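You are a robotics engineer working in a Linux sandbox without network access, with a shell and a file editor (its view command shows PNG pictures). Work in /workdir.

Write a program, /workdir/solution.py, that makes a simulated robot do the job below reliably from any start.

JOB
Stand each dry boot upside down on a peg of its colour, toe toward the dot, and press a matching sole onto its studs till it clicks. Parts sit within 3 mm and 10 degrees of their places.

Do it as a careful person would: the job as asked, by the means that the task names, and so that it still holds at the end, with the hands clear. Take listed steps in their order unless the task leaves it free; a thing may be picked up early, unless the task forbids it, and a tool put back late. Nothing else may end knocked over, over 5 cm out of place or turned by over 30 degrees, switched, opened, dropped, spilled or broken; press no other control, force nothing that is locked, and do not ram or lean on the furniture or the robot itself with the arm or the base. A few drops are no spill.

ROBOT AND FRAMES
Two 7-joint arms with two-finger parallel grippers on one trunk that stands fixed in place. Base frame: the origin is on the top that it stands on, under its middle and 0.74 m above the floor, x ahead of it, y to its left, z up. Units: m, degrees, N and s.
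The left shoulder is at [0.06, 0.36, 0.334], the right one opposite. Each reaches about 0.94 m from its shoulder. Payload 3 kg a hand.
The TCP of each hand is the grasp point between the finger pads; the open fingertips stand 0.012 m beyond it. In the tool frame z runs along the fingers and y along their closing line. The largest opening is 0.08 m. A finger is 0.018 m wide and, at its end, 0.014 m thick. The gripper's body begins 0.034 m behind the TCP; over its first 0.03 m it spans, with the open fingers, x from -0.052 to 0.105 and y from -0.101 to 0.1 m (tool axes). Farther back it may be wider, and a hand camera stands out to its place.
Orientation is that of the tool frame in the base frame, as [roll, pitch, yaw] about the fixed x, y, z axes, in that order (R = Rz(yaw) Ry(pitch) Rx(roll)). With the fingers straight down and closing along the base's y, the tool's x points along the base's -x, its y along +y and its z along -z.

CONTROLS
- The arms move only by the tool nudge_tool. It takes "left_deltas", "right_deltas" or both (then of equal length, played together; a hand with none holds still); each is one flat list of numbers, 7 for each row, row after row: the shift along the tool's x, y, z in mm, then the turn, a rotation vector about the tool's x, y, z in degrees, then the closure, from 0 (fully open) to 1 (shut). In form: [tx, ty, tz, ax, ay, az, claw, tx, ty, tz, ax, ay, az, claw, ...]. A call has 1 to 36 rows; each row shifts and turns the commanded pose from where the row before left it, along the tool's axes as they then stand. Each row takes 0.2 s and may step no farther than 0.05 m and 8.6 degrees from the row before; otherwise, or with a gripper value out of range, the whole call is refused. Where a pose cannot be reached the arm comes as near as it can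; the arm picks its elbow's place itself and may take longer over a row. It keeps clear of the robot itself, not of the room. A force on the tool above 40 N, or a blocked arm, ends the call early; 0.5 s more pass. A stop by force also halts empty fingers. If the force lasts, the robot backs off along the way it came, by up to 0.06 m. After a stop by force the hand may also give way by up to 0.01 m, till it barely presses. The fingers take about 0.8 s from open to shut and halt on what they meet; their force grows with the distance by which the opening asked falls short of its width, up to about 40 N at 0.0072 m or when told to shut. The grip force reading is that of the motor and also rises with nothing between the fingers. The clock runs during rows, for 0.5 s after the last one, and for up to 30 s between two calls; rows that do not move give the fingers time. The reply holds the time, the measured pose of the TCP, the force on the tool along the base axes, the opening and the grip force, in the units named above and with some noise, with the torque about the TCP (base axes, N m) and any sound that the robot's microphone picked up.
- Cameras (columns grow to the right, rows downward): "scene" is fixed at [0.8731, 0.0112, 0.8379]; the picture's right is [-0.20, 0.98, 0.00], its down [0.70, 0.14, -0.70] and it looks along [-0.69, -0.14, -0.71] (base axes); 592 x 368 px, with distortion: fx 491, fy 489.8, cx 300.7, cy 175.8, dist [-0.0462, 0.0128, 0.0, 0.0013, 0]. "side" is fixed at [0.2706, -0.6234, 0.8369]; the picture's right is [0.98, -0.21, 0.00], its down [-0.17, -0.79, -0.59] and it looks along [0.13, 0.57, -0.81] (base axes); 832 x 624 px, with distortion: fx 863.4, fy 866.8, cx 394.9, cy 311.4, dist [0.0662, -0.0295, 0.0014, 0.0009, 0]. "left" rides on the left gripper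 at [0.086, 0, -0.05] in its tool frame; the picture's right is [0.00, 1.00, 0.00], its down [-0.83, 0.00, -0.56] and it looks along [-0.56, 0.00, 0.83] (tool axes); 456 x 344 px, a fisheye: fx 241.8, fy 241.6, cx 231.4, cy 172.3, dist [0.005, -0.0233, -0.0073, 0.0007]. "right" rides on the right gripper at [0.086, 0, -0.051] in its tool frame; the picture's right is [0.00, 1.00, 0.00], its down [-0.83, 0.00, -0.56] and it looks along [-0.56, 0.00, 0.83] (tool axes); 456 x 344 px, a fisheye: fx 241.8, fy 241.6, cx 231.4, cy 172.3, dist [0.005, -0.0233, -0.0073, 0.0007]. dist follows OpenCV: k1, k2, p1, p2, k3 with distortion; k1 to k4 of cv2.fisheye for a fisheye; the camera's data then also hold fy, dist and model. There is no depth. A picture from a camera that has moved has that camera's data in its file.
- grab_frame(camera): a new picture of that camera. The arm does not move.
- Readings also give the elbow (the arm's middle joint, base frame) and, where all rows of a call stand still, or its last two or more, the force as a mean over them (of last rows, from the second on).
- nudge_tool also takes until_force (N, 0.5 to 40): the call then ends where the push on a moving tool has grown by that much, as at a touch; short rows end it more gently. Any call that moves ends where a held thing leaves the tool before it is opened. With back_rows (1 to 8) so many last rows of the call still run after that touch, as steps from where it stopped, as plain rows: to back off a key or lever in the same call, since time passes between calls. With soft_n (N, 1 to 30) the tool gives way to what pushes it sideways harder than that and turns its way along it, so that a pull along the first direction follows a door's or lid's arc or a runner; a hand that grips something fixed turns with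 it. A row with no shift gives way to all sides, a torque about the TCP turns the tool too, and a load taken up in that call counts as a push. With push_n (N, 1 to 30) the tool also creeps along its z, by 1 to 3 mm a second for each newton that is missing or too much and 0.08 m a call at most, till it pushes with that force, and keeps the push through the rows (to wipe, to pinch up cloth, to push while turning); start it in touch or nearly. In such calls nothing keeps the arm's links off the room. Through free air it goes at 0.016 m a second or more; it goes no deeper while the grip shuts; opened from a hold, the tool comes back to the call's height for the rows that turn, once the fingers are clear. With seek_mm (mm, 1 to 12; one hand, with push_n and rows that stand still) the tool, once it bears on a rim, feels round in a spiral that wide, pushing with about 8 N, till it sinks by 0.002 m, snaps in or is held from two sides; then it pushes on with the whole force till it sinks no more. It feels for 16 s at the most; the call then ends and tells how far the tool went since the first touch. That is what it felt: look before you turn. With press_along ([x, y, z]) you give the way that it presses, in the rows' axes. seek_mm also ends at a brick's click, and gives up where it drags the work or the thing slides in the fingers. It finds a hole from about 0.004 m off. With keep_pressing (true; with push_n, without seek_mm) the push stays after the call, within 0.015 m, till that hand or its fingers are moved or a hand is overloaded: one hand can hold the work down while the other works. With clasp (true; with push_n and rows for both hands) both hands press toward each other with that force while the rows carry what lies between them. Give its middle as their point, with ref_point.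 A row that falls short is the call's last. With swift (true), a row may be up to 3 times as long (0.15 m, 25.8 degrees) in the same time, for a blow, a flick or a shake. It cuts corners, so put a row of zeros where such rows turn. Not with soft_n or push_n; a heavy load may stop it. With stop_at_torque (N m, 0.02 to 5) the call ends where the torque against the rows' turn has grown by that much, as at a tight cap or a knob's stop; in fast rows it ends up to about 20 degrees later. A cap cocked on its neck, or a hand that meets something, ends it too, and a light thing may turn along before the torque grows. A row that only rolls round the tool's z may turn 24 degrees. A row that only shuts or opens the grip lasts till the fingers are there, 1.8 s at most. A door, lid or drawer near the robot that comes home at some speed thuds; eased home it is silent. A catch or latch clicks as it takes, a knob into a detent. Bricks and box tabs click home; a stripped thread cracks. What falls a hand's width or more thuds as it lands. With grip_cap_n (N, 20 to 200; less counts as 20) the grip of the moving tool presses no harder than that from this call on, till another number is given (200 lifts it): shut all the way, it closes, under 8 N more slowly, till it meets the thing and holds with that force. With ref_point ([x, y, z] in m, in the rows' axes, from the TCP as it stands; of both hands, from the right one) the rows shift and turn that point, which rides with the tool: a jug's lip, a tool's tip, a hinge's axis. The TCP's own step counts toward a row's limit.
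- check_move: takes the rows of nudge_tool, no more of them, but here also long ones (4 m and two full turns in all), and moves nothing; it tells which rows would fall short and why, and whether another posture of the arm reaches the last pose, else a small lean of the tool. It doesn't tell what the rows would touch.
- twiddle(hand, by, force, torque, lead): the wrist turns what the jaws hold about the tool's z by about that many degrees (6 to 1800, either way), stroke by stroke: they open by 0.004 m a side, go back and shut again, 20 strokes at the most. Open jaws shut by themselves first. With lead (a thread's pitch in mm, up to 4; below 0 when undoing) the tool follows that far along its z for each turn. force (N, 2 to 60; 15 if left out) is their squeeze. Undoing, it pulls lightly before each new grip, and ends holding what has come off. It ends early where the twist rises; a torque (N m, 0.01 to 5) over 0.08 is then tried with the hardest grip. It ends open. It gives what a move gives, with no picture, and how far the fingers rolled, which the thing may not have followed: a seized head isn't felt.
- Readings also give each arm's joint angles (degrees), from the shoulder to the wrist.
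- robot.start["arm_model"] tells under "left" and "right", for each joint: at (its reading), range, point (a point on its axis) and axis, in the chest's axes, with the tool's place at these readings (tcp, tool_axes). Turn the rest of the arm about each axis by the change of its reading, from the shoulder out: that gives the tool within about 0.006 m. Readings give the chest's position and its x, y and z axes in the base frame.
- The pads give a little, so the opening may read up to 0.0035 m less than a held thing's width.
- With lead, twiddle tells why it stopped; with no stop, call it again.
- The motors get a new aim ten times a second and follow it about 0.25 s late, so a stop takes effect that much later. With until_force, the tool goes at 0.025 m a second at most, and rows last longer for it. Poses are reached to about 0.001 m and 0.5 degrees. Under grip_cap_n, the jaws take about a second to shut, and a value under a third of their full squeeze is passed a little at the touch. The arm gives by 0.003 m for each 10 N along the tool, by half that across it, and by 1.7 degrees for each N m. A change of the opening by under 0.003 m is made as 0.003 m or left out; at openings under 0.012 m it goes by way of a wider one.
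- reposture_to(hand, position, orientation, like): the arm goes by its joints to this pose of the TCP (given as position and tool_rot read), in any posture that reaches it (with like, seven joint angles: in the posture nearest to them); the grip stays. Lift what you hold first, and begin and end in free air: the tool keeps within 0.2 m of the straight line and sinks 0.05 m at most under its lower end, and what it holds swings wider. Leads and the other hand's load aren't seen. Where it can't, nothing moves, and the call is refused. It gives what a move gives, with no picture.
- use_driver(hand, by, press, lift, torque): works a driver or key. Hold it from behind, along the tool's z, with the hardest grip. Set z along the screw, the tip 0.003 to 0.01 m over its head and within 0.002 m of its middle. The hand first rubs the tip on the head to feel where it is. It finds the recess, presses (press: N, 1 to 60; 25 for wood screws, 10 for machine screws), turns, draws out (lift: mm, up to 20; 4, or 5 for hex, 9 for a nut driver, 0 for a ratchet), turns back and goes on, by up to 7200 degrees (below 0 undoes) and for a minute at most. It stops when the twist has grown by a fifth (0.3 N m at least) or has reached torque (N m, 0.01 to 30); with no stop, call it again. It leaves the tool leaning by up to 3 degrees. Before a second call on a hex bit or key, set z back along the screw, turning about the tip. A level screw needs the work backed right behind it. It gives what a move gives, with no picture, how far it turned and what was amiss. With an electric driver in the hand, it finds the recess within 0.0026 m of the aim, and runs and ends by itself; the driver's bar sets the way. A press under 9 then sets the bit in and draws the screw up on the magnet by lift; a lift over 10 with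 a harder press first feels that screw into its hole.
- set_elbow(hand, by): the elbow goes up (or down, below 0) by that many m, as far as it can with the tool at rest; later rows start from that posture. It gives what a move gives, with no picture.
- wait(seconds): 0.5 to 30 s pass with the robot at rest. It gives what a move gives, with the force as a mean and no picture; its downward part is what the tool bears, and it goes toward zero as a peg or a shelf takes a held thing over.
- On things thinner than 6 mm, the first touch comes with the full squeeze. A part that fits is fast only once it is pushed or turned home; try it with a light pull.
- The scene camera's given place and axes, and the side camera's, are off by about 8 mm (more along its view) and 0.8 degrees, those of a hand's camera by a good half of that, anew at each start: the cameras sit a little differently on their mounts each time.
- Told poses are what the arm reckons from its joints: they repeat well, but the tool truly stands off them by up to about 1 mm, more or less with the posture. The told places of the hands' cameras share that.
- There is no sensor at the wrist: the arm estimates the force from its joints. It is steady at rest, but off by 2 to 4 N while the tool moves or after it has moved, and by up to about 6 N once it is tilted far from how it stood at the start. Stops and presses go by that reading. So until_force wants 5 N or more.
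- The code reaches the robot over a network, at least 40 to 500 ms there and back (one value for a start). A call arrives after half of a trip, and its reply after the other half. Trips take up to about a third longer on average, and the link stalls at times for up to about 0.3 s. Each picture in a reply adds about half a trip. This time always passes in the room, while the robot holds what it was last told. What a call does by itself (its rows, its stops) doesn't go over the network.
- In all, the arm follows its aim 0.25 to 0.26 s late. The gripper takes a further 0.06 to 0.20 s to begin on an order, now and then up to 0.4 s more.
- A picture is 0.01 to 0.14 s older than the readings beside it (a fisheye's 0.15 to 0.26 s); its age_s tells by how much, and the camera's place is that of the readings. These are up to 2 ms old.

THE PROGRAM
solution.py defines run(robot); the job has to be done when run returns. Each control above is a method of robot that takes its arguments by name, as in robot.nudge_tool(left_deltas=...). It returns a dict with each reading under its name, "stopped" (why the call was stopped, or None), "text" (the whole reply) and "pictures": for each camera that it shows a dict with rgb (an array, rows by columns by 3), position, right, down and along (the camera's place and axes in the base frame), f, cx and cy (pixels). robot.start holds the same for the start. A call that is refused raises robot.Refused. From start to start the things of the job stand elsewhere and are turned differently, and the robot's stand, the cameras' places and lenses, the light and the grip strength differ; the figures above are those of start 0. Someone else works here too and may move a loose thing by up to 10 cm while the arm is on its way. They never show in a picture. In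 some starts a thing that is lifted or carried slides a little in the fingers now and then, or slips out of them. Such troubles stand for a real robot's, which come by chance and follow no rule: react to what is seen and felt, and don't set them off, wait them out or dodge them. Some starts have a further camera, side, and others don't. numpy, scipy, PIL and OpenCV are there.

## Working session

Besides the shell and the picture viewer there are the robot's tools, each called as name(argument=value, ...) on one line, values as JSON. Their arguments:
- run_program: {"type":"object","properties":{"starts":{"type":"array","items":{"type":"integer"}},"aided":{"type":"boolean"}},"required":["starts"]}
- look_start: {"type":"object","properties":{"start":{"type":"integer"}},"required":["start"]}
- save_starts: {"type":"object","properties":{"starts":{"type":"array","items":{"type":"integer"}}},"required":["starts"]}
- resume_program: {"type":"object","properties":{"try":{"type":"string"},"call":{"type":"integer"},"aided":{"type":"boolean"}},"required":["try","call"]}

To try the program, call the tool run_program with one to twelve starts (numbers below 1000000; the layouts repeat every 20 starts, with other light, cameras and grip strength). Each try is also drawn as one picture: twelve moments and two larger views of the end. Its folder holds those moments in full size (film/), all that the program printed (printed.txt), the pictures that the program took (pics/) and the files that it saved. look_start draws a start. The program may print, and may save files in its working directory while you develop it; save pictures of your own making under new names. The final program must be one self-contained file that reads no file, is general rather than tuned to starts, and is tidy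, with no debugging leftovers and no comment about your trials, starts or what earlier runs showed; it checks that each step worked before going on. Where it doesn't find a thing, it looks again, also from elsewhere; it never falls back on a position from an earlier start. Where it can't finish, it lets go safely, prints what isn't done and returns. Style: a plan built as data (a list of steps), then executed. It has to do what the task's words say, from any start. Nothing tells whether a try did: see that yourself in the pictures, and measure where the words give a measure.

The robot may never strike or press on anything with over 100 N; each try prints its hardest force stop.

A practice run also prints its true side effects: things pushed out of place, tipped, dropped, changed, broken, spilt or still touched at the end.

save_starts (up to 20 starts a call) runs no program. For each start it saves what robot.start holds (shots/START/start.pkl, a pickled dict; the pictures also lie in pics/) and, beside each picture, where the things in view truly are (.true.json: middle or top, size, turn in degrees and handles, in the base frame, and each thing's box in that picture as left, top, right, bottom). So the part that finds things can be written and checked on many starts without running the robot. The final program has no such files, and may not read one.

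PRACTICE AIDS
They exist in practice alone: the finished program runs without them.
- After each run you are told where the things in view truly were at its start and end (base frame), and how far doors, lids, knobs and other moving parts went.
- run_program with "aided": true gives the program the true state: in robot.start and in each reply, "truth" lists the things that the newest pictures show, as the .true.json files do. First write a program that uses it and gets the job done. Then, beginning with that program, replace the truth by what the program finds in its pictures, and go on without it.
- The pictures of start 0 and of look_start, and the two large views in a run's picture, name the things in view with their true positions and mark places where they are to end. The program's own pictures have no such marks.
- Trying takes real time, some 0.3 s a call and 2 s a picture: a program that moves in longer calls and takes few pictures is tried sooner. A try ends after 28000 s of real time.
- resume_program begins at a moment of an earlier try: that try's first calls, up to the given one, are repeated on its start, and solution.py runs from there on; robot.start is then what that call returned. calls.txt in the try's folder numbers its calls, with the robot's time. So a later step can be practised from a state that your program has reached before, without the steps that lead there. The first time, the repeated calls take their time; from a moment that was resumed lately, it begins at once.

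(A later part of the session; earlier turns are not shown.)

```bash
cd /workdir/dev; cat p9_grip.py p6_hand.py
```

```text
# ---------------------------------------------------------------- grips, and which hand uses which

Grip = collections.namedtuple("Grip", "pose width cost")
Pick = collections.namedtuple("Pick", "merit hand grip joints")
Drag = collections.namedtuple("Drag", "merit hand tool shift joints")


def final_grip(kind):
    """The grip by the sides in which a part goes onto its place, the camera behind the heel."""
    if kind.is_boot:
        return Grip(frame(turn(Z, 180), [kind.joints.mean(), 0, -0.001]), kind.width, 0)
    return Grip(frame(DOWN, [-0.001, 0, 0.0135]), kind.width, 0)


@functools.lru_cache(None)
def all_grips(kind):
    """Grips from every side, as the tool's pose in the part's frame."""
    if kind.is_boot:
        shaft, foot = 1.42 * kind.width * Z, kind.joints.mean() * X + 0.005 * Z
        closings = [(X, shaft, kind.width + 0.0015, 0), (Y, shaft, kind.width, 5), (Y, foot, kind.width, 5),
                    (X, foot, 1.96 * kind.width, 25), (Z, (kind.height - STUD) / 2 * Z, kind.height + STUD, 50)]
        depths = (0.0045, 0.008)
    else:
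        closings = [(Y, 0.0036 * Z, kind.width, 0), (X, 0.0036 * Z, kind.length, 20)]
        depths = (0.003, 0.007, 0.0099, 0.0115)
    grips = []
    for (axis, middle, width, cost), sign, angle in itertools.product(closings, (1, -1), range(0, 360, 15)):
        along = turn(axis, angle) @ np.roll(axis, 1)
        rot = np.c_[np.cross(sign * axis, along), sign * axis, along]
        for depth, aside in itertools.product(depths, (0, 0.005, -0.005)):
            pose = frame(rot, middle - rot @ [aside, 0, depth])
            outline = carry_balls(pose, np.vstack([hand_outline(width + 2 * PLAY), finger_balls(width + 0.003)]))
            if (kind.distance(outline[:, :3]) - outline[:, 3]).min() > 0.0003:
                grips.append(Grip(pose, width, cost + 1500 * abs(aside) + 2e5 * (depth - 0.004) ** 2))
    return grips


@functools.lru_cache(None)
def giving_grips(kind):
    """The grips that leave room for the other hand to take the part by its final grip."""
    final = final_grip(kind)
    taker = np.vstack([carry_balls(backed(final.pose, back), hand_outline(final.width + 3 * PLAY))
                       for back in (0, 0.02)])
    grips = []
    for grip in all_grips(kind):
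        giver = carry_balls(grip.pose, hand_outline(grip.width + 2 * PLAY))
        room = (ball_distance(giver[:, :3], taker) - giver[:, 3]).min()
        body = (ball_distance(giver[:BODY, :3], taker) - HAND_BALLS[:, 3]).min()
        if room > 0.002 and body > 0.006:
            grips.append(grip._replace(cost=grip.cost + 1500 * max(0.018 - body, 0)))
    return grips


def above(tool, back=0.05):
    """From a grip's pose, the pose at which the camera and not the fingers stands over the part."""
    return tool @ frame(pos=[-0.068, 0, -back])


def plan_picks(hands, part, grips, count=1, beside=None):
    """The best ways to take a part up by one of the grips, as many for each hand as asked."""
    tools = np.array([part.pose @ grip.pose for grip in grips])
    costs = np.array([grip.cost for grip in grips]) + 0.4 * np.degrees(np.arccos(np.clip(-tools[:, 2, 2], -1, 1)))
    picks = []
    for hand in hands:
        body, found, tried = hand.planner_alone(HAND_BALLS, [part, beside]), [], set()
        for width in {grip.width for grip in grips}:
            planner = hand.planner_alone(hand_outline(width + 2 * PLAY), [part, beside])
            chosen = np.flatnonzero([grip.width == width for grip in grips] & (tools[:, 2, 2] < -0.6))
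            if len(chosen):
                way_in = [backed(tools[chosen], back) for back in (0, 0.01, 0.02, 0.04)]
                clear = np.min([planner.hand_clearance(poses) for poses in way_in], 0) > 0.0006
                tight = 2000 * np.maximum(0.008 - body.hand_clearance(tools[chosen]), 0)
                found += [(costs[index] + more, index, planner) for index, more in zip(chosen[clear], tight[clear])]
        own = []
        for cost, index, planner in sorted(found, key=lambda option: option[:2]):
            way = tuple(np.round(tools[index, :3, :3].ravel(), 2))
            if way in tried or sum(pick.merit > BEST_MERIT - cost for pick in own) >= count:
                continue
            tried.add(way)
            reached = planner.follow([backed(tools[index], 0.04), tools[index], shifted(tools[index], 0.06 * Z)])
            if reached:
                own.append(Pick(reached[0] - cost, hand, grips[index], reached[1][0]))
        picks += sorted(own, key=lambda pick: -pick.merit)[:count]
    return sorted(picks, key=lambda pick: -pick.merit)


def plan_peg(hand, kind, pegs):
    """The merit and number of the peg that a hand serves best with a part in its final grip, or None."""
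    room, grip, found = hand.cell.room, final_grip(kind), []
    for peg in pegs:
        tool = room.place_for(kind, peg) @ grip.pose
        planner = hand.planner_alone(hand_outline(grip.width), [part for part in room.parts if part.peg == peg])
        reached = planner.follow([backed(tool, 0.06), tool])
        if reached and planner.follow([above(tool, 0.06)]):
            found.append((reached[0], peg))
    return max(found, default=None)


def plan_meeting(giver, kind, hold, width):
    """Where a part that one hand holds can be handed over: its pose there and both arms' joint angles, or None."""
    taker, grip, mat = giver.other, final_grip(kind), giver.cell.room.mat
    to_giver, to_taker = -hold[2, :3], -grip.pose[:3, 2]
    across = unit(to_giver - to_taker) * giver.side
    upward = unit(to_giver + to_taker + 0.01 * np.cross(across, X + Y + Z))
    upward = unit(upward - (upward @ across) * across)
    level = np.array([np.cross(across, upward), across, upward])
    rolls = (0, 20, -20) if to_giver @ to_taker > -0.8 else range(0, 360, 45)
    places, best = ((0.05, 0.15), (0.09, 0.19), (0.15, 0.2)), None
    for (forward, height), roll, yaw in itertools.product(places, rolls, (0, 25, -25)):
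        pose = frame(turn(Z, yaw) @ turn(Y, roll) @ level, [mat[0, 3] + forward, mat[1, 3] / 2, height])
        giving, taking = pose @ inverse(hold), pose @ grip.pose
        planner = giver.planner_alone(hand_outline(width, (kind, hold)))
        gives = planner.hand_clearance(giving) > 0.015 and planner.follow([giving, backed(giving, 0.06)])
        if not gives:
            continue
        planner = taker.planner(hand_outline(grip.width + 3 * PLAY), giver.outline(gives[1][0], hand_outline(width)))
        takes = planner.follow([backed(taking, 0.05), taking])
        if takes and (best is None or min(gives[0], takes[0]) - 100 * forward > best[0]):
            best = min(gives[0], takes[0]) - 100 * forward, pose, gives[1][0], takes[1][0]
            if best[0] > GOOD_MERIT:
                break
    return best and best[1:]


def plan_fetch(cell, part, pegs, least=FAIR_MERIT):
    """How to get a part into its final grip: the pick, whether it is then handed over, and the peg; or None."""
    kind, found = part.kind, []
    at_peg = {hand: plan_peg(hand, kind, pegs) for hand in cell.hands}
    if kind.is_boot or part.pose[2, 2] > 0.999:
        for pick in plan_picks([hand for hand in cell.hands if at_peg[hand]], part, [final_grip(kind)]):
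            found.append((min(pick.merit, at_peg[pick.hand][0]), pick, False, at_peg[pick.hand][1]))
    if all(option[0] < least for option in found) and (kind.is_boot or part.pose[2, 2] < 0.5):
        for pick in plan_picks([hand for hand in cell.hands if at_peg[hand.other]], part, giving_grips(kind)):
            found.append((min(pick.merit, at_peg[pick.hand.other][0]), pick, True, at_peg[pick.hand.other][1]))
    for merit, pick, handed, peg in sorted(found, key=lambda option: -option[0]):
        if merit >= least and (not handed or plan_meeting(pick.hand, kind, inverse(pick.grip.pose), pick.grip.width)):
            return pick, handed, peg
    return None


def plan_put_down(hand, kind, hold, width, pegs=(), lean=0):
    """A free place on the mat for a held part, if possible one from which it can be fetched.

    Returns the tool's pose there and the joint angles over it, or None. With a lean the tool stands more upright
    by so many degrees than it would with the part lying flat."""
    cell, room = hand.cell, hand.cell.room
    spots = [carry(room.mat, [x, y, 0]) for x in (0.055, 0.0, -0.055) for y in np.arange(-0.21, 0.22, 0.035)]
    spots = [spot for spot in spots if room.clearance(np.r_[spot + 0.04 * Z, 0.0][None]) > 0.031
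             and ball_distance(spot, room.outline(room.loose())) > 0.045]
    spots.sort(key=lambda spot: np.linalg.norm(spot[:2] - [0.4, 0.04 * hand.side]))
    rest = max(kind.rests, key=lambda rest: -(rest @ hold[2, :3])[2])
    rest = turn(unit(np.cross(rest @ hold[2, :3], -Z)), lean) @ rest
    planner, found = hand.planner_alone(hand_outline(width + 2 * PLAY)), []
    for spot, yaw in itertools.product(spots[:8], range(0, 360, 45)):
        pose = frame(turn(Z, yaw) @ rest, spot - turn(Z, yaw) @ rest @ kind.middle)
        pose = shifted(pose, (MAT_TOP - kind.lowest(pose)) * Z)
        tool = pose @ inverse(hold)
        tool = shifted(tool, np.clip(0.001 - planner.hand_clearance(tool), 0, 0.004 + 0.0002 * lean) * Z)
        reached = planner.follow([shifted(tool, 0.06 * Z), tool, backed(tool, 0.04)], hand.joints)
        if reached:
            found.append((reached[0], pose, tool, reached[1][0]))
    found.sort(key=lambda option: -option[0])
    best, ease = found[0] if found else None, 0
    for option in found[:30] if pegs and not lean else ():
        plan = plan_fetch(cell, Part(kind, option[1]), pegs)
        if plan and plan[0].merit > ease:
            best, ease = option, plan[0].merit
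            if ease > GOOD_MERIT:
                break
    return best and best[2:]


@functools.lru_cache(None)
def fingertip_poses():
    """Poses of a shut hand, upright or leaning, whose lowest fingertip edge lies at the origin."""
    leans = [np.eye(3)] + [turn(turn(Z, way) @ X, lean) for lean in (8, 16, 24, 32) for way in range(0, 360, 45)]
    poses = []
    for lean, yaw in itertools.product(leans, range(0, 360, 10)):
        rot = lean @ turn(Z, yaw) @ DOWN
        tips = finger_balls(0)[:, :3] @ rot.T
        poses.append(frame(rot, 0.002 * Z - tips[tips[:, 2] < tips[:, 2].min() + 0.0005].mean(0)))
    return np.array(poses)


def plan_drag(cell, part, least=0):
    """How a fingertip can draw a sole that lies flat to a place where its grip has at least some merit, or None."""
    room, kind, level = cell.room, part.kind, cell.room.support(part.middle)
    if kind.is_boot or abs(part.pose[2, 2]) < 0.98:
        return None
    spots = carry(part.pose, np.outer([-0.35, 0, 0.35], kind.length * X)) * [1, 1, 0] + (level + 0.007) * Z
    tools = np.vstack([shifted(fingertip_poses(), spot) for spot in spots])
    whole, body = (cell.hands[0].planner_alone(own, [part]).hand_clearance for own in (hand_outline(0), HAND_BALLS))
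    tools, found = tools[np.minimum(whole(tools), whole(backed(tools, 0.04))) > 0.001], []
    for length, way in itertools.product((0.04, 0.07, 0.1), range(0, 360, 30) if len(tools) else ()):
        shift = length * turn(Z, way) @ X
        steps = np.linspace(0, 1, 9)[:, None] * shift
        swept = carry_balls(np.array([shifted(part.pose, step + 0.003 * Z) for step in steps[1:]]), kind.balls)
        end = part.middle + 1.3 * shift
        if (room.clearance(swept, [part], [hand.arm.column for hand in cell.hands]).min() < 0.002
                or abs(room.support(end) - level) > 0.002 or end[0] < min(0.09, part.middle[0]) - 0.001):
            continue
        free = np.min([body(shifted(tools, step)) for step in [*steps, shift + 0.03 * Z]], 0)
        drags = []
        for hand, index in itertools.product(cell.hands, np.argsort(0.005 * tools[:, 2, 2] - free)[:5]):
            tool = tools[index]
            path = [backed(tool, 0.04), tool] + [shifted(tool, step) for step in (shift / 2, shift, shift + 0.04 * Z)]
            reached = hand.planner_alone(hand_outline(0), [part]).follow(path)
            if reached:
                drags.append(Drag(reached[0] + 3000 * min(free[index], 0.012), hand, tool, shift, reached[1][0]))
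        if drags:
            picks = plan_picks(cell.hands, Part(kind, shifted(part.pose, shift)), all_grips(kind), beside=part)
            roomy = np.mean(body(shifted(fingertip_poses(), end)) > 0)
            ease = min(picks[0].merit, GOOD_MERIT) if picks else 100 * roomy
            drag = max(drags, key=lambda drag: drag.merit)
            if ease > least:
                found.append((ease + 0.3 * drag.merit - 50 * length, drag))
    return max(found, key=lambda option: option[0])[1] if found else None


# ---------------------------------------------------------------- the hands

WIDEST = 0.08
PLAY = 0.005


class Hand:
    """One arm with its gripper and its camera."""

    def __init__(self, cell, name):
        self.cell, self.name, self.side = cell, name, 1 if name == "left" else -1
        start = cell.readings
        self.arm = Arm(start["arm_model"][name], frame(np.array(start["chest axes"]).T, start["chest position"]))
        picture = start["pictures"][name]
        axes = Rotation.from_matrix(np.c_[picture["right"], picture["down"], picture["along"]]).as_matrix()
        self.camera = Camera(inverse(self.pose) @ frame(axes, picture["position"]))
        self.closure = 1 - self.opening / WIDEST
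        self.part, self.grip, self.hold, self.grip_width = None, None, None, 0.0
        self.shunned = []
        self.home = frame(turn(Z, 20 * self.side) @ DOWN, [0.44, 0.52 * self.side, 0.36])
        self.home_joints = self.planner(others=np.zeros((0, 4))).postures(self.home)[0][0]

    def reading(self, what):
        return self.cell.readings[f"{self.name}_{what}"]

    @property
    def pose(self):
        rot = Rotation.from_euler("xyz", self.reading("tool_rot"), degrees=True).as_matrix()
        return frame(rot, self.reading("position"))

    @property
    def joints(self):
        return np.array(self.reading("joint angles"))

    @property
    def opening(self):
        return self.reading("opening")

    @property
    def other(self):
        return next(hand for hand in self.cell.hands if hand is not self)

    def own_outline(self, opening=None):
        return hand_outline(opening or self.opening, self.part and (self.part.kind, self.hold))

    def outline(self, joints=None, own=None):
        """Balls round the whole arm, as it stands or in another posture."""
        pose = self.pose if joints is None else self.arm.reach(joints)
        return np.vstack([self.arm.column, self.arm.outline(self.joints if joints is None else joints),
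                          carry_balls(pose, self.own_outline() if own is None else own)])

    def planner(self, own=None, others=None, skip=()):
        return Planner(self.arm, self.cell.room, self.own_outline() if own is None else own,
                       self.other.outline() if others is None else others, skip, self.shunned)

    def planner_alone(self, own=None, skip=()):
        """A planner for the time when the other arm is parked."""
        return self.planner(own, self.other.outline(self.other.home_joints), skip)

    def order(self, rows, **options):
        """Play rows of shift (mm) and turn (degrees) at the present closure; tells why they stopped, if they did."""
        for first in range(0, len(rows), 36):
            deltas = [float(value) for row in rows[first:first + 36] for value in (*row, self.closure)]
            if self.cell.ask("nudge_tool", **{self.name + "_deltas": deltas}, **options):
                break
        return self.cell.readings["stopped"]

    def move(self, target, step=0.02, **options):
        """Go to a pose in a straight line."""
        distance, angle = gap(self.pose, target)
        count = max(1, math.ceil(distance / step), math.ceil(angle / 6))
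        poses = [between(self.pose, target, share) for share in np.linspace(0, 1, count + 1)]
        rows = [untwist(inverse(a) @ b) * np.repeat([1000, 180 / math.pi], 3) for a, b in zip(poses, poses[1:])]
        return self.order(rows + [np.zeros(6)], **options)

    def settle(self, target, within=0.0005, step=0.02):
        """Go to a pose through free air and work off what the joints fall short by."""
        for _ in range(5):
            if self.move(target, step, until_force=12):
                raise Trouble(f"the {self.name} hand met something on its way")
            distance, angle = gap(self.pose, target)
            if distance < within and angle < 0.5 + 300 * within:
                return
        if distance > within + 0.002:
            raise Trouble(f"the {self.name} arm does not get to its place")

    def swing(self, joints, pose, halvings=4):
        """One even move of the joints; one that the robot refuses is made in two halves."""
        angles = Rotation.from_matrix(pose[:3, :3]).as_euler("xyz", degrees=True)
        try:
            if self.cell.ask("reposture_to", hand=self.name, position=pose[:3, 3].tolist(),
                             orientation=angles.tolist(), like=joints.tolist()):
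                raise Trouble(f"the {self.name} arm was stopped on its way")
        except NoWay:
            if not halvings:
                raise
            half = (self.joints + joints) / 2
            self.swing(half, self.arm.reach(half), halvings - 1)
            self.swing(joints, pose, halvings - 1)

    def go(self, target, joints):
        """Go to a pose and posture by the joints, on a way that keeps clear of everything.

        A pose that is not reached is shunned for the rest of the step."""
        planner = self.planner()
        with contextlib.suppress(NoWay):
            for _ in range(3):
                route = planner.route(self.joints, joints)
                for leg in [piece for a, b in zip([self.joints] + route, route) for piece in planner.pieces(a, b)]:
                    self.swing(leg, target if np.array_equal(leg, joints) else self.arm.reach(leg))
                    if np.abs(self.joints - leg).max() > 25:
                        break
                if np.all(np.less(gap(self.pose, target), (0.005, 3))):
                    return
        self.shunned.append(target)
        raise NoWay(f"no clear way for the {self.name} arm")

    def open(self, width):
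        self.closure = 1 - min(width, WIDEST) / WIDEST
        self.order([np.zeros(6)])

    def shut(self, force):
        self.closure = 1.0
        self.order([np.zeros(6)], grip_cap_n=force)

    def look(self):
        self.cell.ask("wait", seconds=0.5)
        picture = self.cell.robot.grab_frame(camera=self.name)["pictures"][self.name]
        return View(picture, self.pose, self.opening, self.camera)

    def best_view(self, poses, near=None, dislike=3.0):
        """Merit, pose and joint angles of the handiest of some poses, the earlier ones preferred; or None."""
        planner, found = self.planner_alone(), []
        for rank, pose in enumerate(poses):
            if any(merit > BEST_MERIT - dislike * rank for merit, _, _ in found):
                break
            room = planner.hand_clearance(pose)
            reached = room > 0.008 and planner.follow([pose], *((self.joints, 0.25) if near is None else (near, 2)))
            if reached:
                found.append((reached[0] - dislike * rank - 1000 * max(0.02 - room, 0), pose, reached[1][0]))
        return max(found, key=lambda option: option[0], default=None)

    def view(self, poses, near=None):
        """A list with a picture from one of the poses, or an empty list if none can be had."""
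        found = self.best_view(poses, near)
        if found is None:
            return []
        self.other.park()
        try:
            self.go(*found[1:])
        except NoWay as trouble:
            print(f"a view was left out: {trouble}")
            return []
        return [self.look()]

    def park(self):
        if gap(self.pose, self.home)[0] > 0.01:
            self.go(self.home, self.home_joints)

    def take(self, part, grip):
        """Shut on a part that lies between the fingers, which centres and squares it."""
        self.shut(30 if part.kind.is_boot else 200)
        if abs(self.opening - grip.width) > 0.004:
            self.open(grip.width + 2 * PLAY)
            raise Trouble(f"the fingers missed the {part.kind.name}")
        off = untwist(inverse(self.pose) @ part.pose @ grip.pose)
        self.hold = twist(off * [1, 0, 1, 1, 1, 0]) @ inverse(grip.pose)
        self.part, self.grip, self.grip_width = part, grip, self.opening
        if part in self.cell.room.parts:
            self.cell.room.parts.remove(part)

    def release(self, play=PLAY):
        """Open the fingers a little; the part that they held is returned with its pose."""
        part, self.part = self.part, None
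        part.pose = self.pose @ self.hold
        self.open(self.grip_width + 2 * play)
        return part

    def check_grip(self):
        """If the fingers have run empty, reckon that their part lies beneath them."""
        if self.part and self.opening < 0.6 * self.grip_width:
            room, part, self.part = self.cell.room, self.part, None
            below = carry(self.pose @ self.hold, part.kind.middle) * [1, 1, 0]
            room.parts.append(Part(part.kind, frame(part.kind.rests[0], below + (room.support(below) + 0.005) * Z)))
            raise Trouble(f"the {part.kind.name} slipped out of the {self.name} hand")


def viewpoint(target, distance, azimuth, elevation):
    """The tool's pose that points its camera at a target."""
    rot = turn(Z, azimuth) @ turn(Y, elevation - 56) @ DOWN
    return frame(rot, target - rot @ (distance * np.array([-0.56, 0, 0.83]) + CAMERA_IN_TOOL))


class Cell:
    """The robot, its latest readings and what is known of the room."""

    def __init__(self, robot):
        self.robot, self.readings, self.clicked = robot, robot.start, False
        self.room, self.overviews, self.tried = Room(), 0, []
        self.hands = [Hand(self, name) for name in HANDS]

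    def ask(self, control, **arguments):
        """Call a control; tells why it was stopped, if it was."""
        try:
            self.readings = getattr(self.robot, control)(**arguments)
        except self.robot.Refused as refusal:
            raise NoWay(f"{control} was refused: {refusal}") from refusal
        self.clicked |= any(word in str(self.readings.get("heard")) for word in ("snap", "click"))
        for hand in self.hands:
            hand.check_grip()
        return self.readings["stopped"]
```

```bash
cd /workdir/dev; cat p0_head.py p1_geom.py p2_arm.py p5_room.py
```

```text
"""Stand four boots upside down on their pegs and press a sole onto each.

All seeing is done with the two hand cameras. The block's dots and rings give its frame and calibrate the cameras;
boots and soles are found by colour and measured by fitting their outlines. A part that cannot be taken in the grip
that it needs is handed over, or first laid on the mat. The job itself is the list PLAN at the end of this file.
"""

import collections
import contextlib
import copy
import functools
import itertools
import math

import cv2
import numpy as np
from scipy.ndimage import convolve1d, gaussian_filter1d
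from scipy.optimize import least_squares
from scipy.spatial.distance import cdist
from scipy.spatial.transform import Rotation

X, Y, Z = np.eye(3)
DOWN = np.diag([-1.0, 1.0, -1.0])
HANDS = ("left", "right")


def unit(v):
    return v / (np.linalg.norm(v, axis=-1, keepdims=True) + 1e-12)


def turn(axis, degrees):
    """Rotation matrix (or a stack of them) about one axis."""
    return Rotation.from_rotvec(np.radians(degrees)[..., None] * np.asarray(axis)).as_matrix()


def frame(rot=None, pos=None):
    pose = np.eye(4)
    if rot is not None:
        pose[:3, :3] = rot
    if pos is not None:
        pose[:3, 3] = pos
    return pose


def inverse(pose):
    return frame(pose[:3, :3].T, -pose[:3, :3].T @ pose[:3, 3])


def carry(pose, points):
    return np.asarray(points) @ pose[:3, :3].T + pose[:3, 3]


def shifted(pose, by):
    return frame(pos=by) @ pose


def backed(pose, distance):
    """The pose drawn back along its own z."""
    return pose @ frame(pos=-distance * Z)


def twist(six):
    return frame(Rotation.from_rotvec(six[3:]).as_matrix(), six[:3])


def untwist(pose):
    return np.r_[pose[:3, 3], Rotation.from_matrix(pose[:3, :3]).as_rotvec()]


def gap(a, b):
    """Distance (m) and angle (degrees) between two poses."""
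    six = untwist(inverse(a) @ b)
    return np.linalg.norm(six[:3]), math.degrees(np.linalg.norm(six[3:]))


def heading(v):
    return math.degrees(math.atan2(v[1], v[0]))


def between(a, b, share):
    """The pose that lies a share of the way from a to b."""
    return a @ twist(share * untwist(inverse(a) @ b))


def balls(a, b, radius, count):
    """A capsule as a row of balls: x, y, z, radius."""
    return np.c_[np.linspace(a, b, count), np.full(count, radius)]


def carry_balls(poses, outline):
    """Balls as they lie at a pose, or at each of a stack of poses."""
    places = outline[:, :3] @ np.swapaxes(poses[..., :3, :3], -1, -2) + poses[..., None, :3, 3]
    return np.concatenate([places, np.broadcast_to(outline[:, 3:], places.shape[:-1] + (1,))], -1)


def ball_distance(points, outline):
    if not len(outline):
        return np.ones(points.shape[:-1])
    return (cdist(points.reshape(-1, 3), outline[:, :3]) - outline[:, 3]).min(1).reshape(points.shape[:-1])


def box_distance(points, middle, half):
    q = np.abs(points - middle) - half
    return np.linalg.norm(np.maximum(q, 0), axis=-1) + np.minimum(q.max(axis=-1), 0)


def rod_distance(points, a, b, radius):
    a, b = np.asarray(a), np.asarray(b)
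    s = np.clip((points - a) @ (b - a) / ((b - a) @ (b - a)), 0, 1)
    return np.linalg.norm(points - a - s[..., None] * (b - a), axis=-1) - radius


# ---------------------------------------------------------------- the arms

CAMERA_IN_TOOL = np.array([0.086, 0.0, -0.05])
HAND_BALLS = np.vstack([
    balls([0, -0.083, -0.053], [0, 0.083, -0.053], 0.022, 9),
    balls([0, -0.078, -0.075], [0, 0.078, -0.075], 0.027, 7),
    balls([0, 0, -0.100], [0, 0, -0.150], 0.046, 3),
    balls([-0.034, 0, -0.052], [-0.034, 0, -0.070], 0.024, 2),
    balls([0.030, 0, -0.098], [0.072, 0, -0.074], 0.010, 3),
    balls([-0.046, -0.046, -0.124], [-0.046, 0.046, -0.124], 0.026, 2),
    balls([0, -0.086, -0.106], [0, 0.086, -0.106], 0.017, 2),
    [[0.096, 0, -0.063, 0.021]]])


def finger_balls(opening):
    tip = [(x, y, z, 0.002) for x in (-0.007, 0, 0.007) for y in (0.002, 0.012) for z in (0.010, 0.003, -0.004)]
    finger = np.array(tip + [(0, 0.011, -0.013, 0.009), (0, 0.018, -0.024, 0.010)]) + [0, opening / 2, 0, 0]
    return np.vstack([finger, finger * [1, -1, 1, 1]])


def angle_about(axis, a, b):
    """The turn about axis (degrees) that takes a toward b."""
    a = a - (a @ axis)[..., None] * axis
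    b = b - (b @ axis)[..., None] * axis
    return np.degrees(np.arctan2(np.cross(a, b) @ axis, np.sum(a * b, -1)))


def two_turns(first, second, a, b, branch):
    """Angles such that turn(first) @ turn(second) @ a = b, for two square axes."""
    along_first, along_second = b @ first, a @ second
    rest = np.sum(b * b, -1) - along_first ** 2 - along_second ** 2
    middle = (along_first[..., None] * first + along_second[..., None] * second
              + (branch * np.sqrt(np.maximum(rest, 0)))[..., None] * np.cross(first, second))
    return angle_about(first, middle, b), angle_about(second, a, middle), rest > 0


class Arm:
    """Kinematics and outline of one arm, from the model that the robot gives."""

    def __init__(self, model, chest):
        self.at = np.array(model["at"])
        self.low, self.high = np.array(model["range"]).T
        self.point = carry(chest, model["point"])
        self.axis = unit(np.array(model["axis"]) @ chest[:3, :3].T)
        axes = Rotation.from_matrix(np.array(model["tool_axes"]).T).as_matrix()
        self.tool = chest @ frame(axes, model["tcp"])
        self.shoulder, upper, elbow, self.wrist = self.point[1], self.point[2], self.point[3], self.point[4]
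        forearm = self.axis[4] * np.sign(self.axis[4] @ (self.wrist - elbow))
        across, flange = -np.sign(self.shoulder[1]) * self.axis[5], self.point[6]
        back = -self.tool[:3, 2]
        self.links = [
            (1, balls(self.shoulder - 0.065 * self.axis[1], self.shoulder + 0.065 * self.axis[1], 0.062, 3)),
            (2, balls(0.7 * self.shoulder + 0.3 * upper, 0.2 * self.shoulder + 0.8 * upper, 0.062, 4)),
            (3, balls(elbow - 0.055 * self.axis[3], elbow + 0.055 * self.axis[3], 0.058, 3)),
            (4, balls(self.wrist - 0.31 * forearm, self.wrist - 0.20 * forearm, 0.060, 3)),
            (4, balls(self.wrist - 0.17 * forearm + 0.05 * across,
                      self.wrist - 0.05 * forearm + 0.085 * across, 0.038, 3)),
            (5, balls(self.wrist - 0.005 * across, self.wrist + 0.08 * across, 0.052, 3)),
            (5, balls(flange + 0.09 * back, flange + 0.145 * back, 0.048, 2))]
        foot = self.shoulder * [1, 1, 0]
        self.column = np.vstack([balls(foot + 0.13 * Z, foot + 0.28 * Z, 0.060, 5),
                                 balls(foot + 0.03 * Z, foot + 0.03 * Z - 0.07 * X, 0.080, 3),
                                 balls(foot + 0.08 * Z, foot + 0.07 * Z - 0.04 * X, 0.066, 2)])

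    def guard_distance(self, points):
        """Distance to the zone round either arm's column that the robot keeps its hands out of."""
        foot, points = np.abs(self.shoulder) * [1, 1, 0] + 0.04 * Z, np.where(Y > 0, np.abs(points), points)
        return np.minimum(rod_distance(points, foot, foot + 0.26 * Z, 0.108),
                          rod_distance(points, foot - 0.05 * X, foot - 0.15 * X, 0.125))

    def joint(self, index, degrees):
        rot = turn(self.axis[index], degrees)
        pose = np.tile(np.eye(4), rot.shape[:-2] + (1, 1))
        pose[..., :3, :3] = rot
        pose[..., :3, 3] = self.point[index] - rot @ self.point[index]
        return pose

    def chain(self, joints):
        return list(itertools.accumulate(
            (self.joint(i, joints[..., i] - self.at[i]) for i in range(7)), np.matmul))

    def reach(self, joints):
        return self.chain(joints)[-1] @ self.tool

    def outline(self, joints):
        """Balls round the links, for each of a stack of postures."""
        chain = self.chain(joints)
        return np.concatenate([carry_balls(chain[index], part) for index, part in self.links], -2)

    def postures(self, pose, step=4.0):
        """All joint angles that reach a pose, sampled along the last joint."""
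        last = np.arange(self.low[6], self.high[6], step) - self.at[6]
        rest = pose @ inverse(self.tool) @ self.joint(6, -last)
        wrist = rest[:, :3, :3] @ self.wrist + rest[:, :3, 3]
        a, b = self.wrist - self.point[3], self.shoulder - self.point[3]
        cosine = (a @ a + b @ b - np.sum((wrist - self.shoulder) ** 2, 1)) / (2 * np.linalg.norm(a) * np.linalg.norm(b))
        bend = angle_about(self.axis[3], a, b) - np.degrees(np.arccos(np.clip(cosine, -1, 1)))
        seen_from_hand = np.einsum("nji,nj->ni", rest[:, :3, :3], self.shoulder - wrist)
        seen_from_forearm = turn(self.axis[3], -bend) @ b - a
        found = []
        for wrist_branch, shoulder_branch in itertools.product((1, -1), repeat=2):
            j5, j6, ok = two_turns(self.axis[4], self.axis[5], seen_from_hand, seen_from_forearm, wrist_branch)
            lower = turn(self.axis[3], bend) @ turn(self.axis[4], j5) @ turn(self.axis[5], j6)
            upper = rest[:, :3, :3] @ lower.transpose(0, 2, 1)
            j1, j2, _ = two_turns(self.axis[0], self.axis[1], np.broadcast_to(self.axis[2], wrist.shape),
                                  upper @ self.axis[2], shoulder_branch)
            roll = (turn(self.axis[0], j1) @ turn(self.axis[1], j2)).transpose(0, 2, 1) @ upper
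            j3 = angle_about(self.axis[2], self.axis[1], roll @ self.axis[1])
            found.append(np.c_[j1, j2, j3, bend, j5, j6, last][ok & (np.abs(cosine) < 1)])
        middle = (self.low + self.high) / 2
        joints = (np.vstack(found) + self.at - middle + 180) % 360 - 180 + middle
        return joints[self.slack(joints) > 0]

    def agility(self, joints):
        """How freely the tool can be moved in its worst direction; nought in a singular posture."""
        chain = np.stack(self.chain(joints), -3)
        axes = np.einsum("...jab,jb->...ja", chain[..., :3, :3], self.axis)
        points = np.einsum("...jab,jb->...ja", chain[..., :3, :3], self.point) + chain[..., :3, 3]
        tip = (chain[..., 6, :, :] @ self.tool)[..., None, :3, 3]
        return np.linalg.svd(np.concatenate([np.cross(axes, tip - points), 0.3 * axes], -1), compute_uv=False)[..., -1]

    def slack(self, joints):
        """Degrees to the nearest joint limit."""
        return np.minimum(joints - self.low, self.high - joints).min(-1)


# ---------------------------------------------------------------- the room and the way through it

MAT_TOP, BLOCK_TOP, PEG_TOP = 0.009, 0.034, 0.070
MAT_HALF, BLOCK_HALF = np.array([0.100, 0.250]), np.array([0.042, 0.092])
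PEG_X, DOT_X, PEG_YS = -0.012, 0.020, (-0.066, -0.022, 0.022, 0.066)
SEAT = {BLUE: 0.0563, PINK: 0.0473}
STUD = 0.005


class Trouble(Exception):
    """A step did not work out."""


class NoWay(Trouble):
    """An arm could not be brought to a pose."""


class Moved(Trouble):
    """The block, or a part on it, is not where it was."""


class Missing(Trouble):
    """A part was not found in several searches of the whole table."""


class Part:
    """A boot or a sole: where it was last seen and how well, and the peg that it has gone to."""

    def __init__(self, kind, pose, quality=1.0):
        self.kind, self.pose, self.quality, self.peg = kind, pose, quality, None

    @property
    def middle(self):
        return carry(self.pose, self.kind.middle)


class Room:
    """The things on the table. The block's frame lies on its top, with x from the pegs toward the dots."""

    def __init__(self):
        self.mat, self.block, self.colours, self.parts = None, None, None, []

    def peg(self, index):
        """The frame at the foot of a peg."""
        return self.block @ frame(pos=[PEG_X, PEG_YS[index], 0])

    def loose(self, kind=None):
        return [part for part in self.parts if part.peg is None and kind in (None, part.kind)]

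    def at_pegs(self):
        return [part for part in self.parts if part.peg is not None]

    def mounted(self, kind):
        """The parts of a kind that are in their places, by peg."""
        return {part.peg: part for part in self.at_pegs() if part.kind is kind}

    def tops(self):
        """The uppermost part at each peg that has one."""
        soles_last = sorted(self.at_pegs(), key=lambda part: not part.kind.is_boot)
        return list({part.peg: part for part in soles_last}.values())

    def place_for(self, kind, peg):
        """The pose in which a part is to end at a peg."""
        if kind.is_boot:
            return self.peg(peg) @ frame(turn(X, 180), SEAT[kind] * Z)
        boot = BOOT_FOR[self.colours[peg]]
        return self.peg(peg) @ frame(pos=[boot.joints.mean() - kind.joints.mean(), 0, SEAT[boot]])

    def move_block(self, block):
        for part in self.at_pegs():
            part.pose = block @ inverse(self.block) @ part.pose
        self.block = block

    @staticmethod
    def outline(parts):
        return np.vstack([carry_balls(part.pose, part.kind.balls) for part in parts] + [np.zeros((0, 4))])

    def support(self, point):
        """The height of the flat top that lies under a point."""
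        for pose, half in ((self.block, BLOCK_HALF), (self.mat, MAT_HALF)):
            if np.all(np.abs(carry(inverse(pose), point)[:2]) < half):
                return pose[2, 3]
        return 0.0

    def fixed_distance(self, points):
        """Distance to the table, the wall, the things at the side, the robot's pole, the mat and the block."""
        near = [points[..., 2], points[..., 0] + 0.26,
                box_distance(points, [-0.1, -0.85, 0], [0.25, 0.3, 0.26]),
                np.maximum(np.hypot(points[..., 0], points[..., 1]) - 0.051, points[..., 2] - 0.05),
                rod_distance(points, [0, 0, 0], [0, 0, 0.06], 0.042),
                box_distance(points, [-0.027, 0, 0.093], [0.098, 0.023, 0.009]) - 0.005,
                rod_distance(points, [-0.005, 0, 0.1], [-0.16, 0, 0.8], 0.027)]
        if self.block is None:
            return np.min(near + [points[..., 2] - 0.11], 0)
        on_block = carry(inverse(self.block), points)
        near += [box_distance(carry(inverse(self.mat), points), -0.02 * Z, np.r_[MAT_HALF + 0.001, 0.02]),
                 box_distance(on_block, -0.02 * Z, np.r_[BLOCK_HALF + 0.001, 0.02])]
        near += [rod_distance(on_block, [PEG_X, y, 0], [PEG_X, y, PEG_TOP - BLOCK_TOP - 0.003], 0.005) for y in PEG_YS]
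        return np.min(near, 0)

    def is_open(self, point, eye):
        """Whether nothing fixed, and no part at a peg, hides a place from an eye."""
        line = point + np.arange(0.008, min(0.2, np.linalg.norm(eye - point)), 0.004)[:, None] * unit(eye - point)
        return np.all(self.fixed_distance(line) > 0) and np.all(ball_distance(line, self.outline(self.at_pegs())) > 0)

    def clearance(self, outline, skip=(), others=()):
        """For each stack of balls, its distance from the room, from the parts not skipped and from other balls."""
        things = np.vstack([self.outline([part for part in self.parts if part not in skip]), *others])
        points = outline[..., :3]
        return (np.minimum(self.fixed_distance(points), ball_distance(points, things)) - outline[..., 3]).min(-1)


def hand_outline(opening, load=None):
    """Balls round a hand in the tool's frame; load is a held part's kind and its pose in that frame."""
    held = [] if load is None else [carry_balls(load[1], load[0].balls)]
    return np.vstack([HAND_BALLS, finger_balls(opening)] + held)


BODY, BARE = len(HAND_BALLS), len(hand_outline(0))
BEST_MERIT, GOOD_MERIT, FAIR_MERIT = 265, 235, 215


class Planner:
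    """Postures and paths of one arm among the things of the room and the balls round the other arm."""

    def __init__(self, arm, room, outline, others, skip, shunned):
        self.arm, self.room, self.outline, self.others = arm, room, outline, others
        self.skip, self.shunned = skip, shunned

    def hand_clearance(self, poses):
        outline = carry_balls(poses, self.outline)
        guard = self.arm.guard_distance(outline[..., :BARE, :3]) - outline[..., :BARE, 3]
        standing = self.room.outline(self.room.at_pegs())
        body = ball_distance(outline[..., :BODY, :3], standing) - outline[..., :BODY, 3] - 0.005
        whole = self.room.clearance(outline, self.skip, [self.others, self.arm.column])
        return np.min([whole, guard.min(-1), body.min(-1)], 0)

    def link_clearance(self, joints):
        """How far the links are from the room and from the arm's own body, each less a margin."""
        links = self.arm.outline(joints)
        lower = np.concatenate([links[:, 13:], carry_balls(self.arm.reach(joints), HAND_BALLS)], 1)[:, :, None]
        upper = links[:, None, :7]
        own = np.linalg.norm(lower[..., :3] - upper[..., :3], axis=-1) - lower[..., 3] - upper[..., 3]
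        column = ball_distance(links[:, 7:, :3], self.arm.column) - links[:, 7:, 3]
        outside = self.room.clearance(links[:, 3:], self.skip, [self.others]) - 0.008
        return outside, np.minimum(own.min((1, 2)) - 0.026, column.min(1) - 0.045)

    def postures(self, pose, near=None, pull=0.25):
        """The clear postures at a pose and their merits, best first."""
        joints = self.arm.postures(pose, 2.0)
        joints = joints[self.arm.slack(joints) > 4]
        if not len(joints):
            return joints, np.zeros(0)
        outside, own = self.link_clearance(joints)
        agility, elbow = self.arm.agility(joints), self.arm.outline(joints)[:, 8, 2]
        merit = (3 * np.minimum(self.arm.slack(joints), 16) + 1000 * np.minimum(outside, 0.04)
                 + 1000 * np.minimum(own, 0.025) + 430 * np.minimum(agility, 0.07) + 200 * elbow
                 - 0.3 * np.abs(joints[:, 2]) - 0.4 * np.maximum(np.abs(joints[:, 4]) - 90, 0))
        if near is not None:
            merit = merit - pull * np.abs(joints - near).max(1)
        order = [i for i in np.argsort(-merit) if min(outside[i], own[i], agility[i] - 0.012) > 0]
        return joints[order], merit[order]

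    def follow(self, poses, near=None, pull=0.25):
        """Merit and joint angles for poses that the arm can go through one after the other, or None."""
        if self.hand_clearance(np.array(poses)).min() < 0:
            return None
        if any(np.all(np.less(gap(pose, bad), (0.01, 20))) for pose in poses for bad in self.shunned):
            return None
        options = []
        for pose in poses:
            options.append(self.postures(pose, None if options else near, pull))
            if not len(options[-1][0]):
                return None
        best = None
        for first, merit in zip(*options[0]):
            chain = [first]
            for (joints, _), a, b in zip(options[1:], poses, poses[1:]):
                change = np.abs(joints - chain[-1]).max(1)
                distance, angle = gap(a, b)
                if change.min() > 8 + 400 * distance + 1.5 * angle:
                    break
                chain.append(joints[change.argmin()])
            else:
                best = merit, chain
                break
        return best

    def move_test(self, ends, widest):
        """A test for even joint moves; the farther from both ends, the more clearance it asks, up to the widest."""
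        tips = self.arm.reach(ends)
        outside, own = self.link_clearance(ends)
        at_ends = np.minimum(outside, self.hand_clearance(tips))

        @functools.lru_cache(None)
        def clear(a, b):
            joints = np.linspace(a, b, 3 + int(np.abs(np.subtract(a, b)).max() / 3))
            poses = self.arm.reach(joints)
            away = cdist(poses[:, :3, 3], tips[:, :3, 3])
            wanted = np.minimum((np.minimum(0.6 * at_ends, at_ends - 0.001) + 4 * widest * away).min(1), widest)
            if np.any(self.hand_clearance(poses) < wanted):
                return False
            outside, from_self = self.link_clearance(joints)
            return np.all(outside > wanted) and from_self.min() > min(own.min(), 0) - 0.002

        return clear

    def plain_route(self, start, goal, clear):
        """The shortest of the routes that go straight, or up, over by at most one bend, and down; or None."""
        def raised(joints):
            found, pose = [joints], self.arm.reach(np.array(joints))
            for lift in (0.08 * Z, 0.16 * Z, 0.12 * Z + 0.06 * X):
                options = self.postures(shifted(pose, lift), joints, pull=3)[0]
                found += [tuple(options[0])] if len(options) else []
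            return found

        def length(path):
            joints = np.array(path)
            return (np.linalg.norm(np.diff(joints[:, :6], axis=0), axis=1).sum()
                    + 200 * np.linalg.norm(np.diff(self.arm.reach(joints)[:, :3, 3], axis=0), axis=1).sum())

        if clear(start, goal):
            return [start, goal]
        legs = [(a, b) for a in raised(start) if clear(start, a) for b in raised(goal) if clear(b, goal)]
        random = np.random.default_rng(0)
        paths = [[start, a, b, goal] for a, b in legs]
        for _ in range(150):
            a, b = legs[random.integers(len(legs))] if legs else (start, goal)
            via = np.add(a, b) / 2 + random.normal(size=7) * [25, 25, 25, 25, 30, 35, 30]
            paths.append([start, a, tuple(np.clip(via, self.arm.low + 8, self.arm.high - 8)), b, goal])
        return next((path for path in sorted(paths, key=length) if all(map(clear, path, path[1:]))), None)

    def searched_route(self, start, goal, clear):
        """A route from growing trees of clear moves from both ends till they meet; or None."""
        random, trees = np.random.default_rng(0), [[[start]], [[goal]]]
        for attempt in range(1500):
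            tree, other = trees[attempt % 2], trees[1 - attempt % 2]
            aim = random.uniform(self.arm.low + 8, self.arm.high - 8)
            branch = tree[cdist([aim], [path[-1] for path in tree]).argmin()]
            stride = min(random.uniform(8, 60), np.linalg.norm(aim - branch[-1]))
            tip = tuple(branch[-1] + stride * unit(aim - branch[-1]))
            if clear(branch[-1], tip):
                tree.append(branch + [tip])
                facing = other[cdist([tip], [path[-1] for path in other]).argmin()]
                if clear(tip, facing[-1]):
                    path = tree[-1] + facing[::-1]
                    path, short = path[::-1] if attempt % 2 else path, [0]
                    while short[-1] < len(path) - 1:
                        later = range(len(path) - 1, short[-1], -1)
                        short.append(next(i for i in later if clear(path[short[-1]], path[i])))
                    return [path[i] for i in short]
        return None

    def route(self, start, goal):
        """Postures between which the joints can move evenly from start to goal."""
        for widest, way in itertools.product((0.025, 0.01), (self.plain_route, self.searched_route)):
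            path = way(tuple(start), tuple(goal), self.move_test(np.array([start, goal]), widest))
            if path:
                return [np.array(b) for a, b in zip(path, path[1:]) if a != b] or [goal]
        raise NoWay("no route was found")

    def pieces(self, start, goal):
        """An even joint move cut into pieces along which the tool goes nearly straight, and has room to go straight."""
        poses = self.arm.reach(np.linspace(start, goal, 12))
        tips = poses[:, :3, 3]
        stray = rod_distance(tips, tips[0], tips[-1] + 1e-6, 0).max()
        room = self.hand_clearance(np.array([between(poses[0], poses[-1], share) for share in np.linspace(0, 1, 12)]))
        level = tips[:, 2].min() > min(tips[0, 2], tips[-1, 2]) - 0.025
        if stray < 0.004 or stray < 0.12 and level and room.min() >= min(0.02, room[0], room[-1]) - 0.003:
            return [goal]
        return self.pieces(start, (start + goal) / 2) + self.pieces((start + goal) / 2, goal)
```

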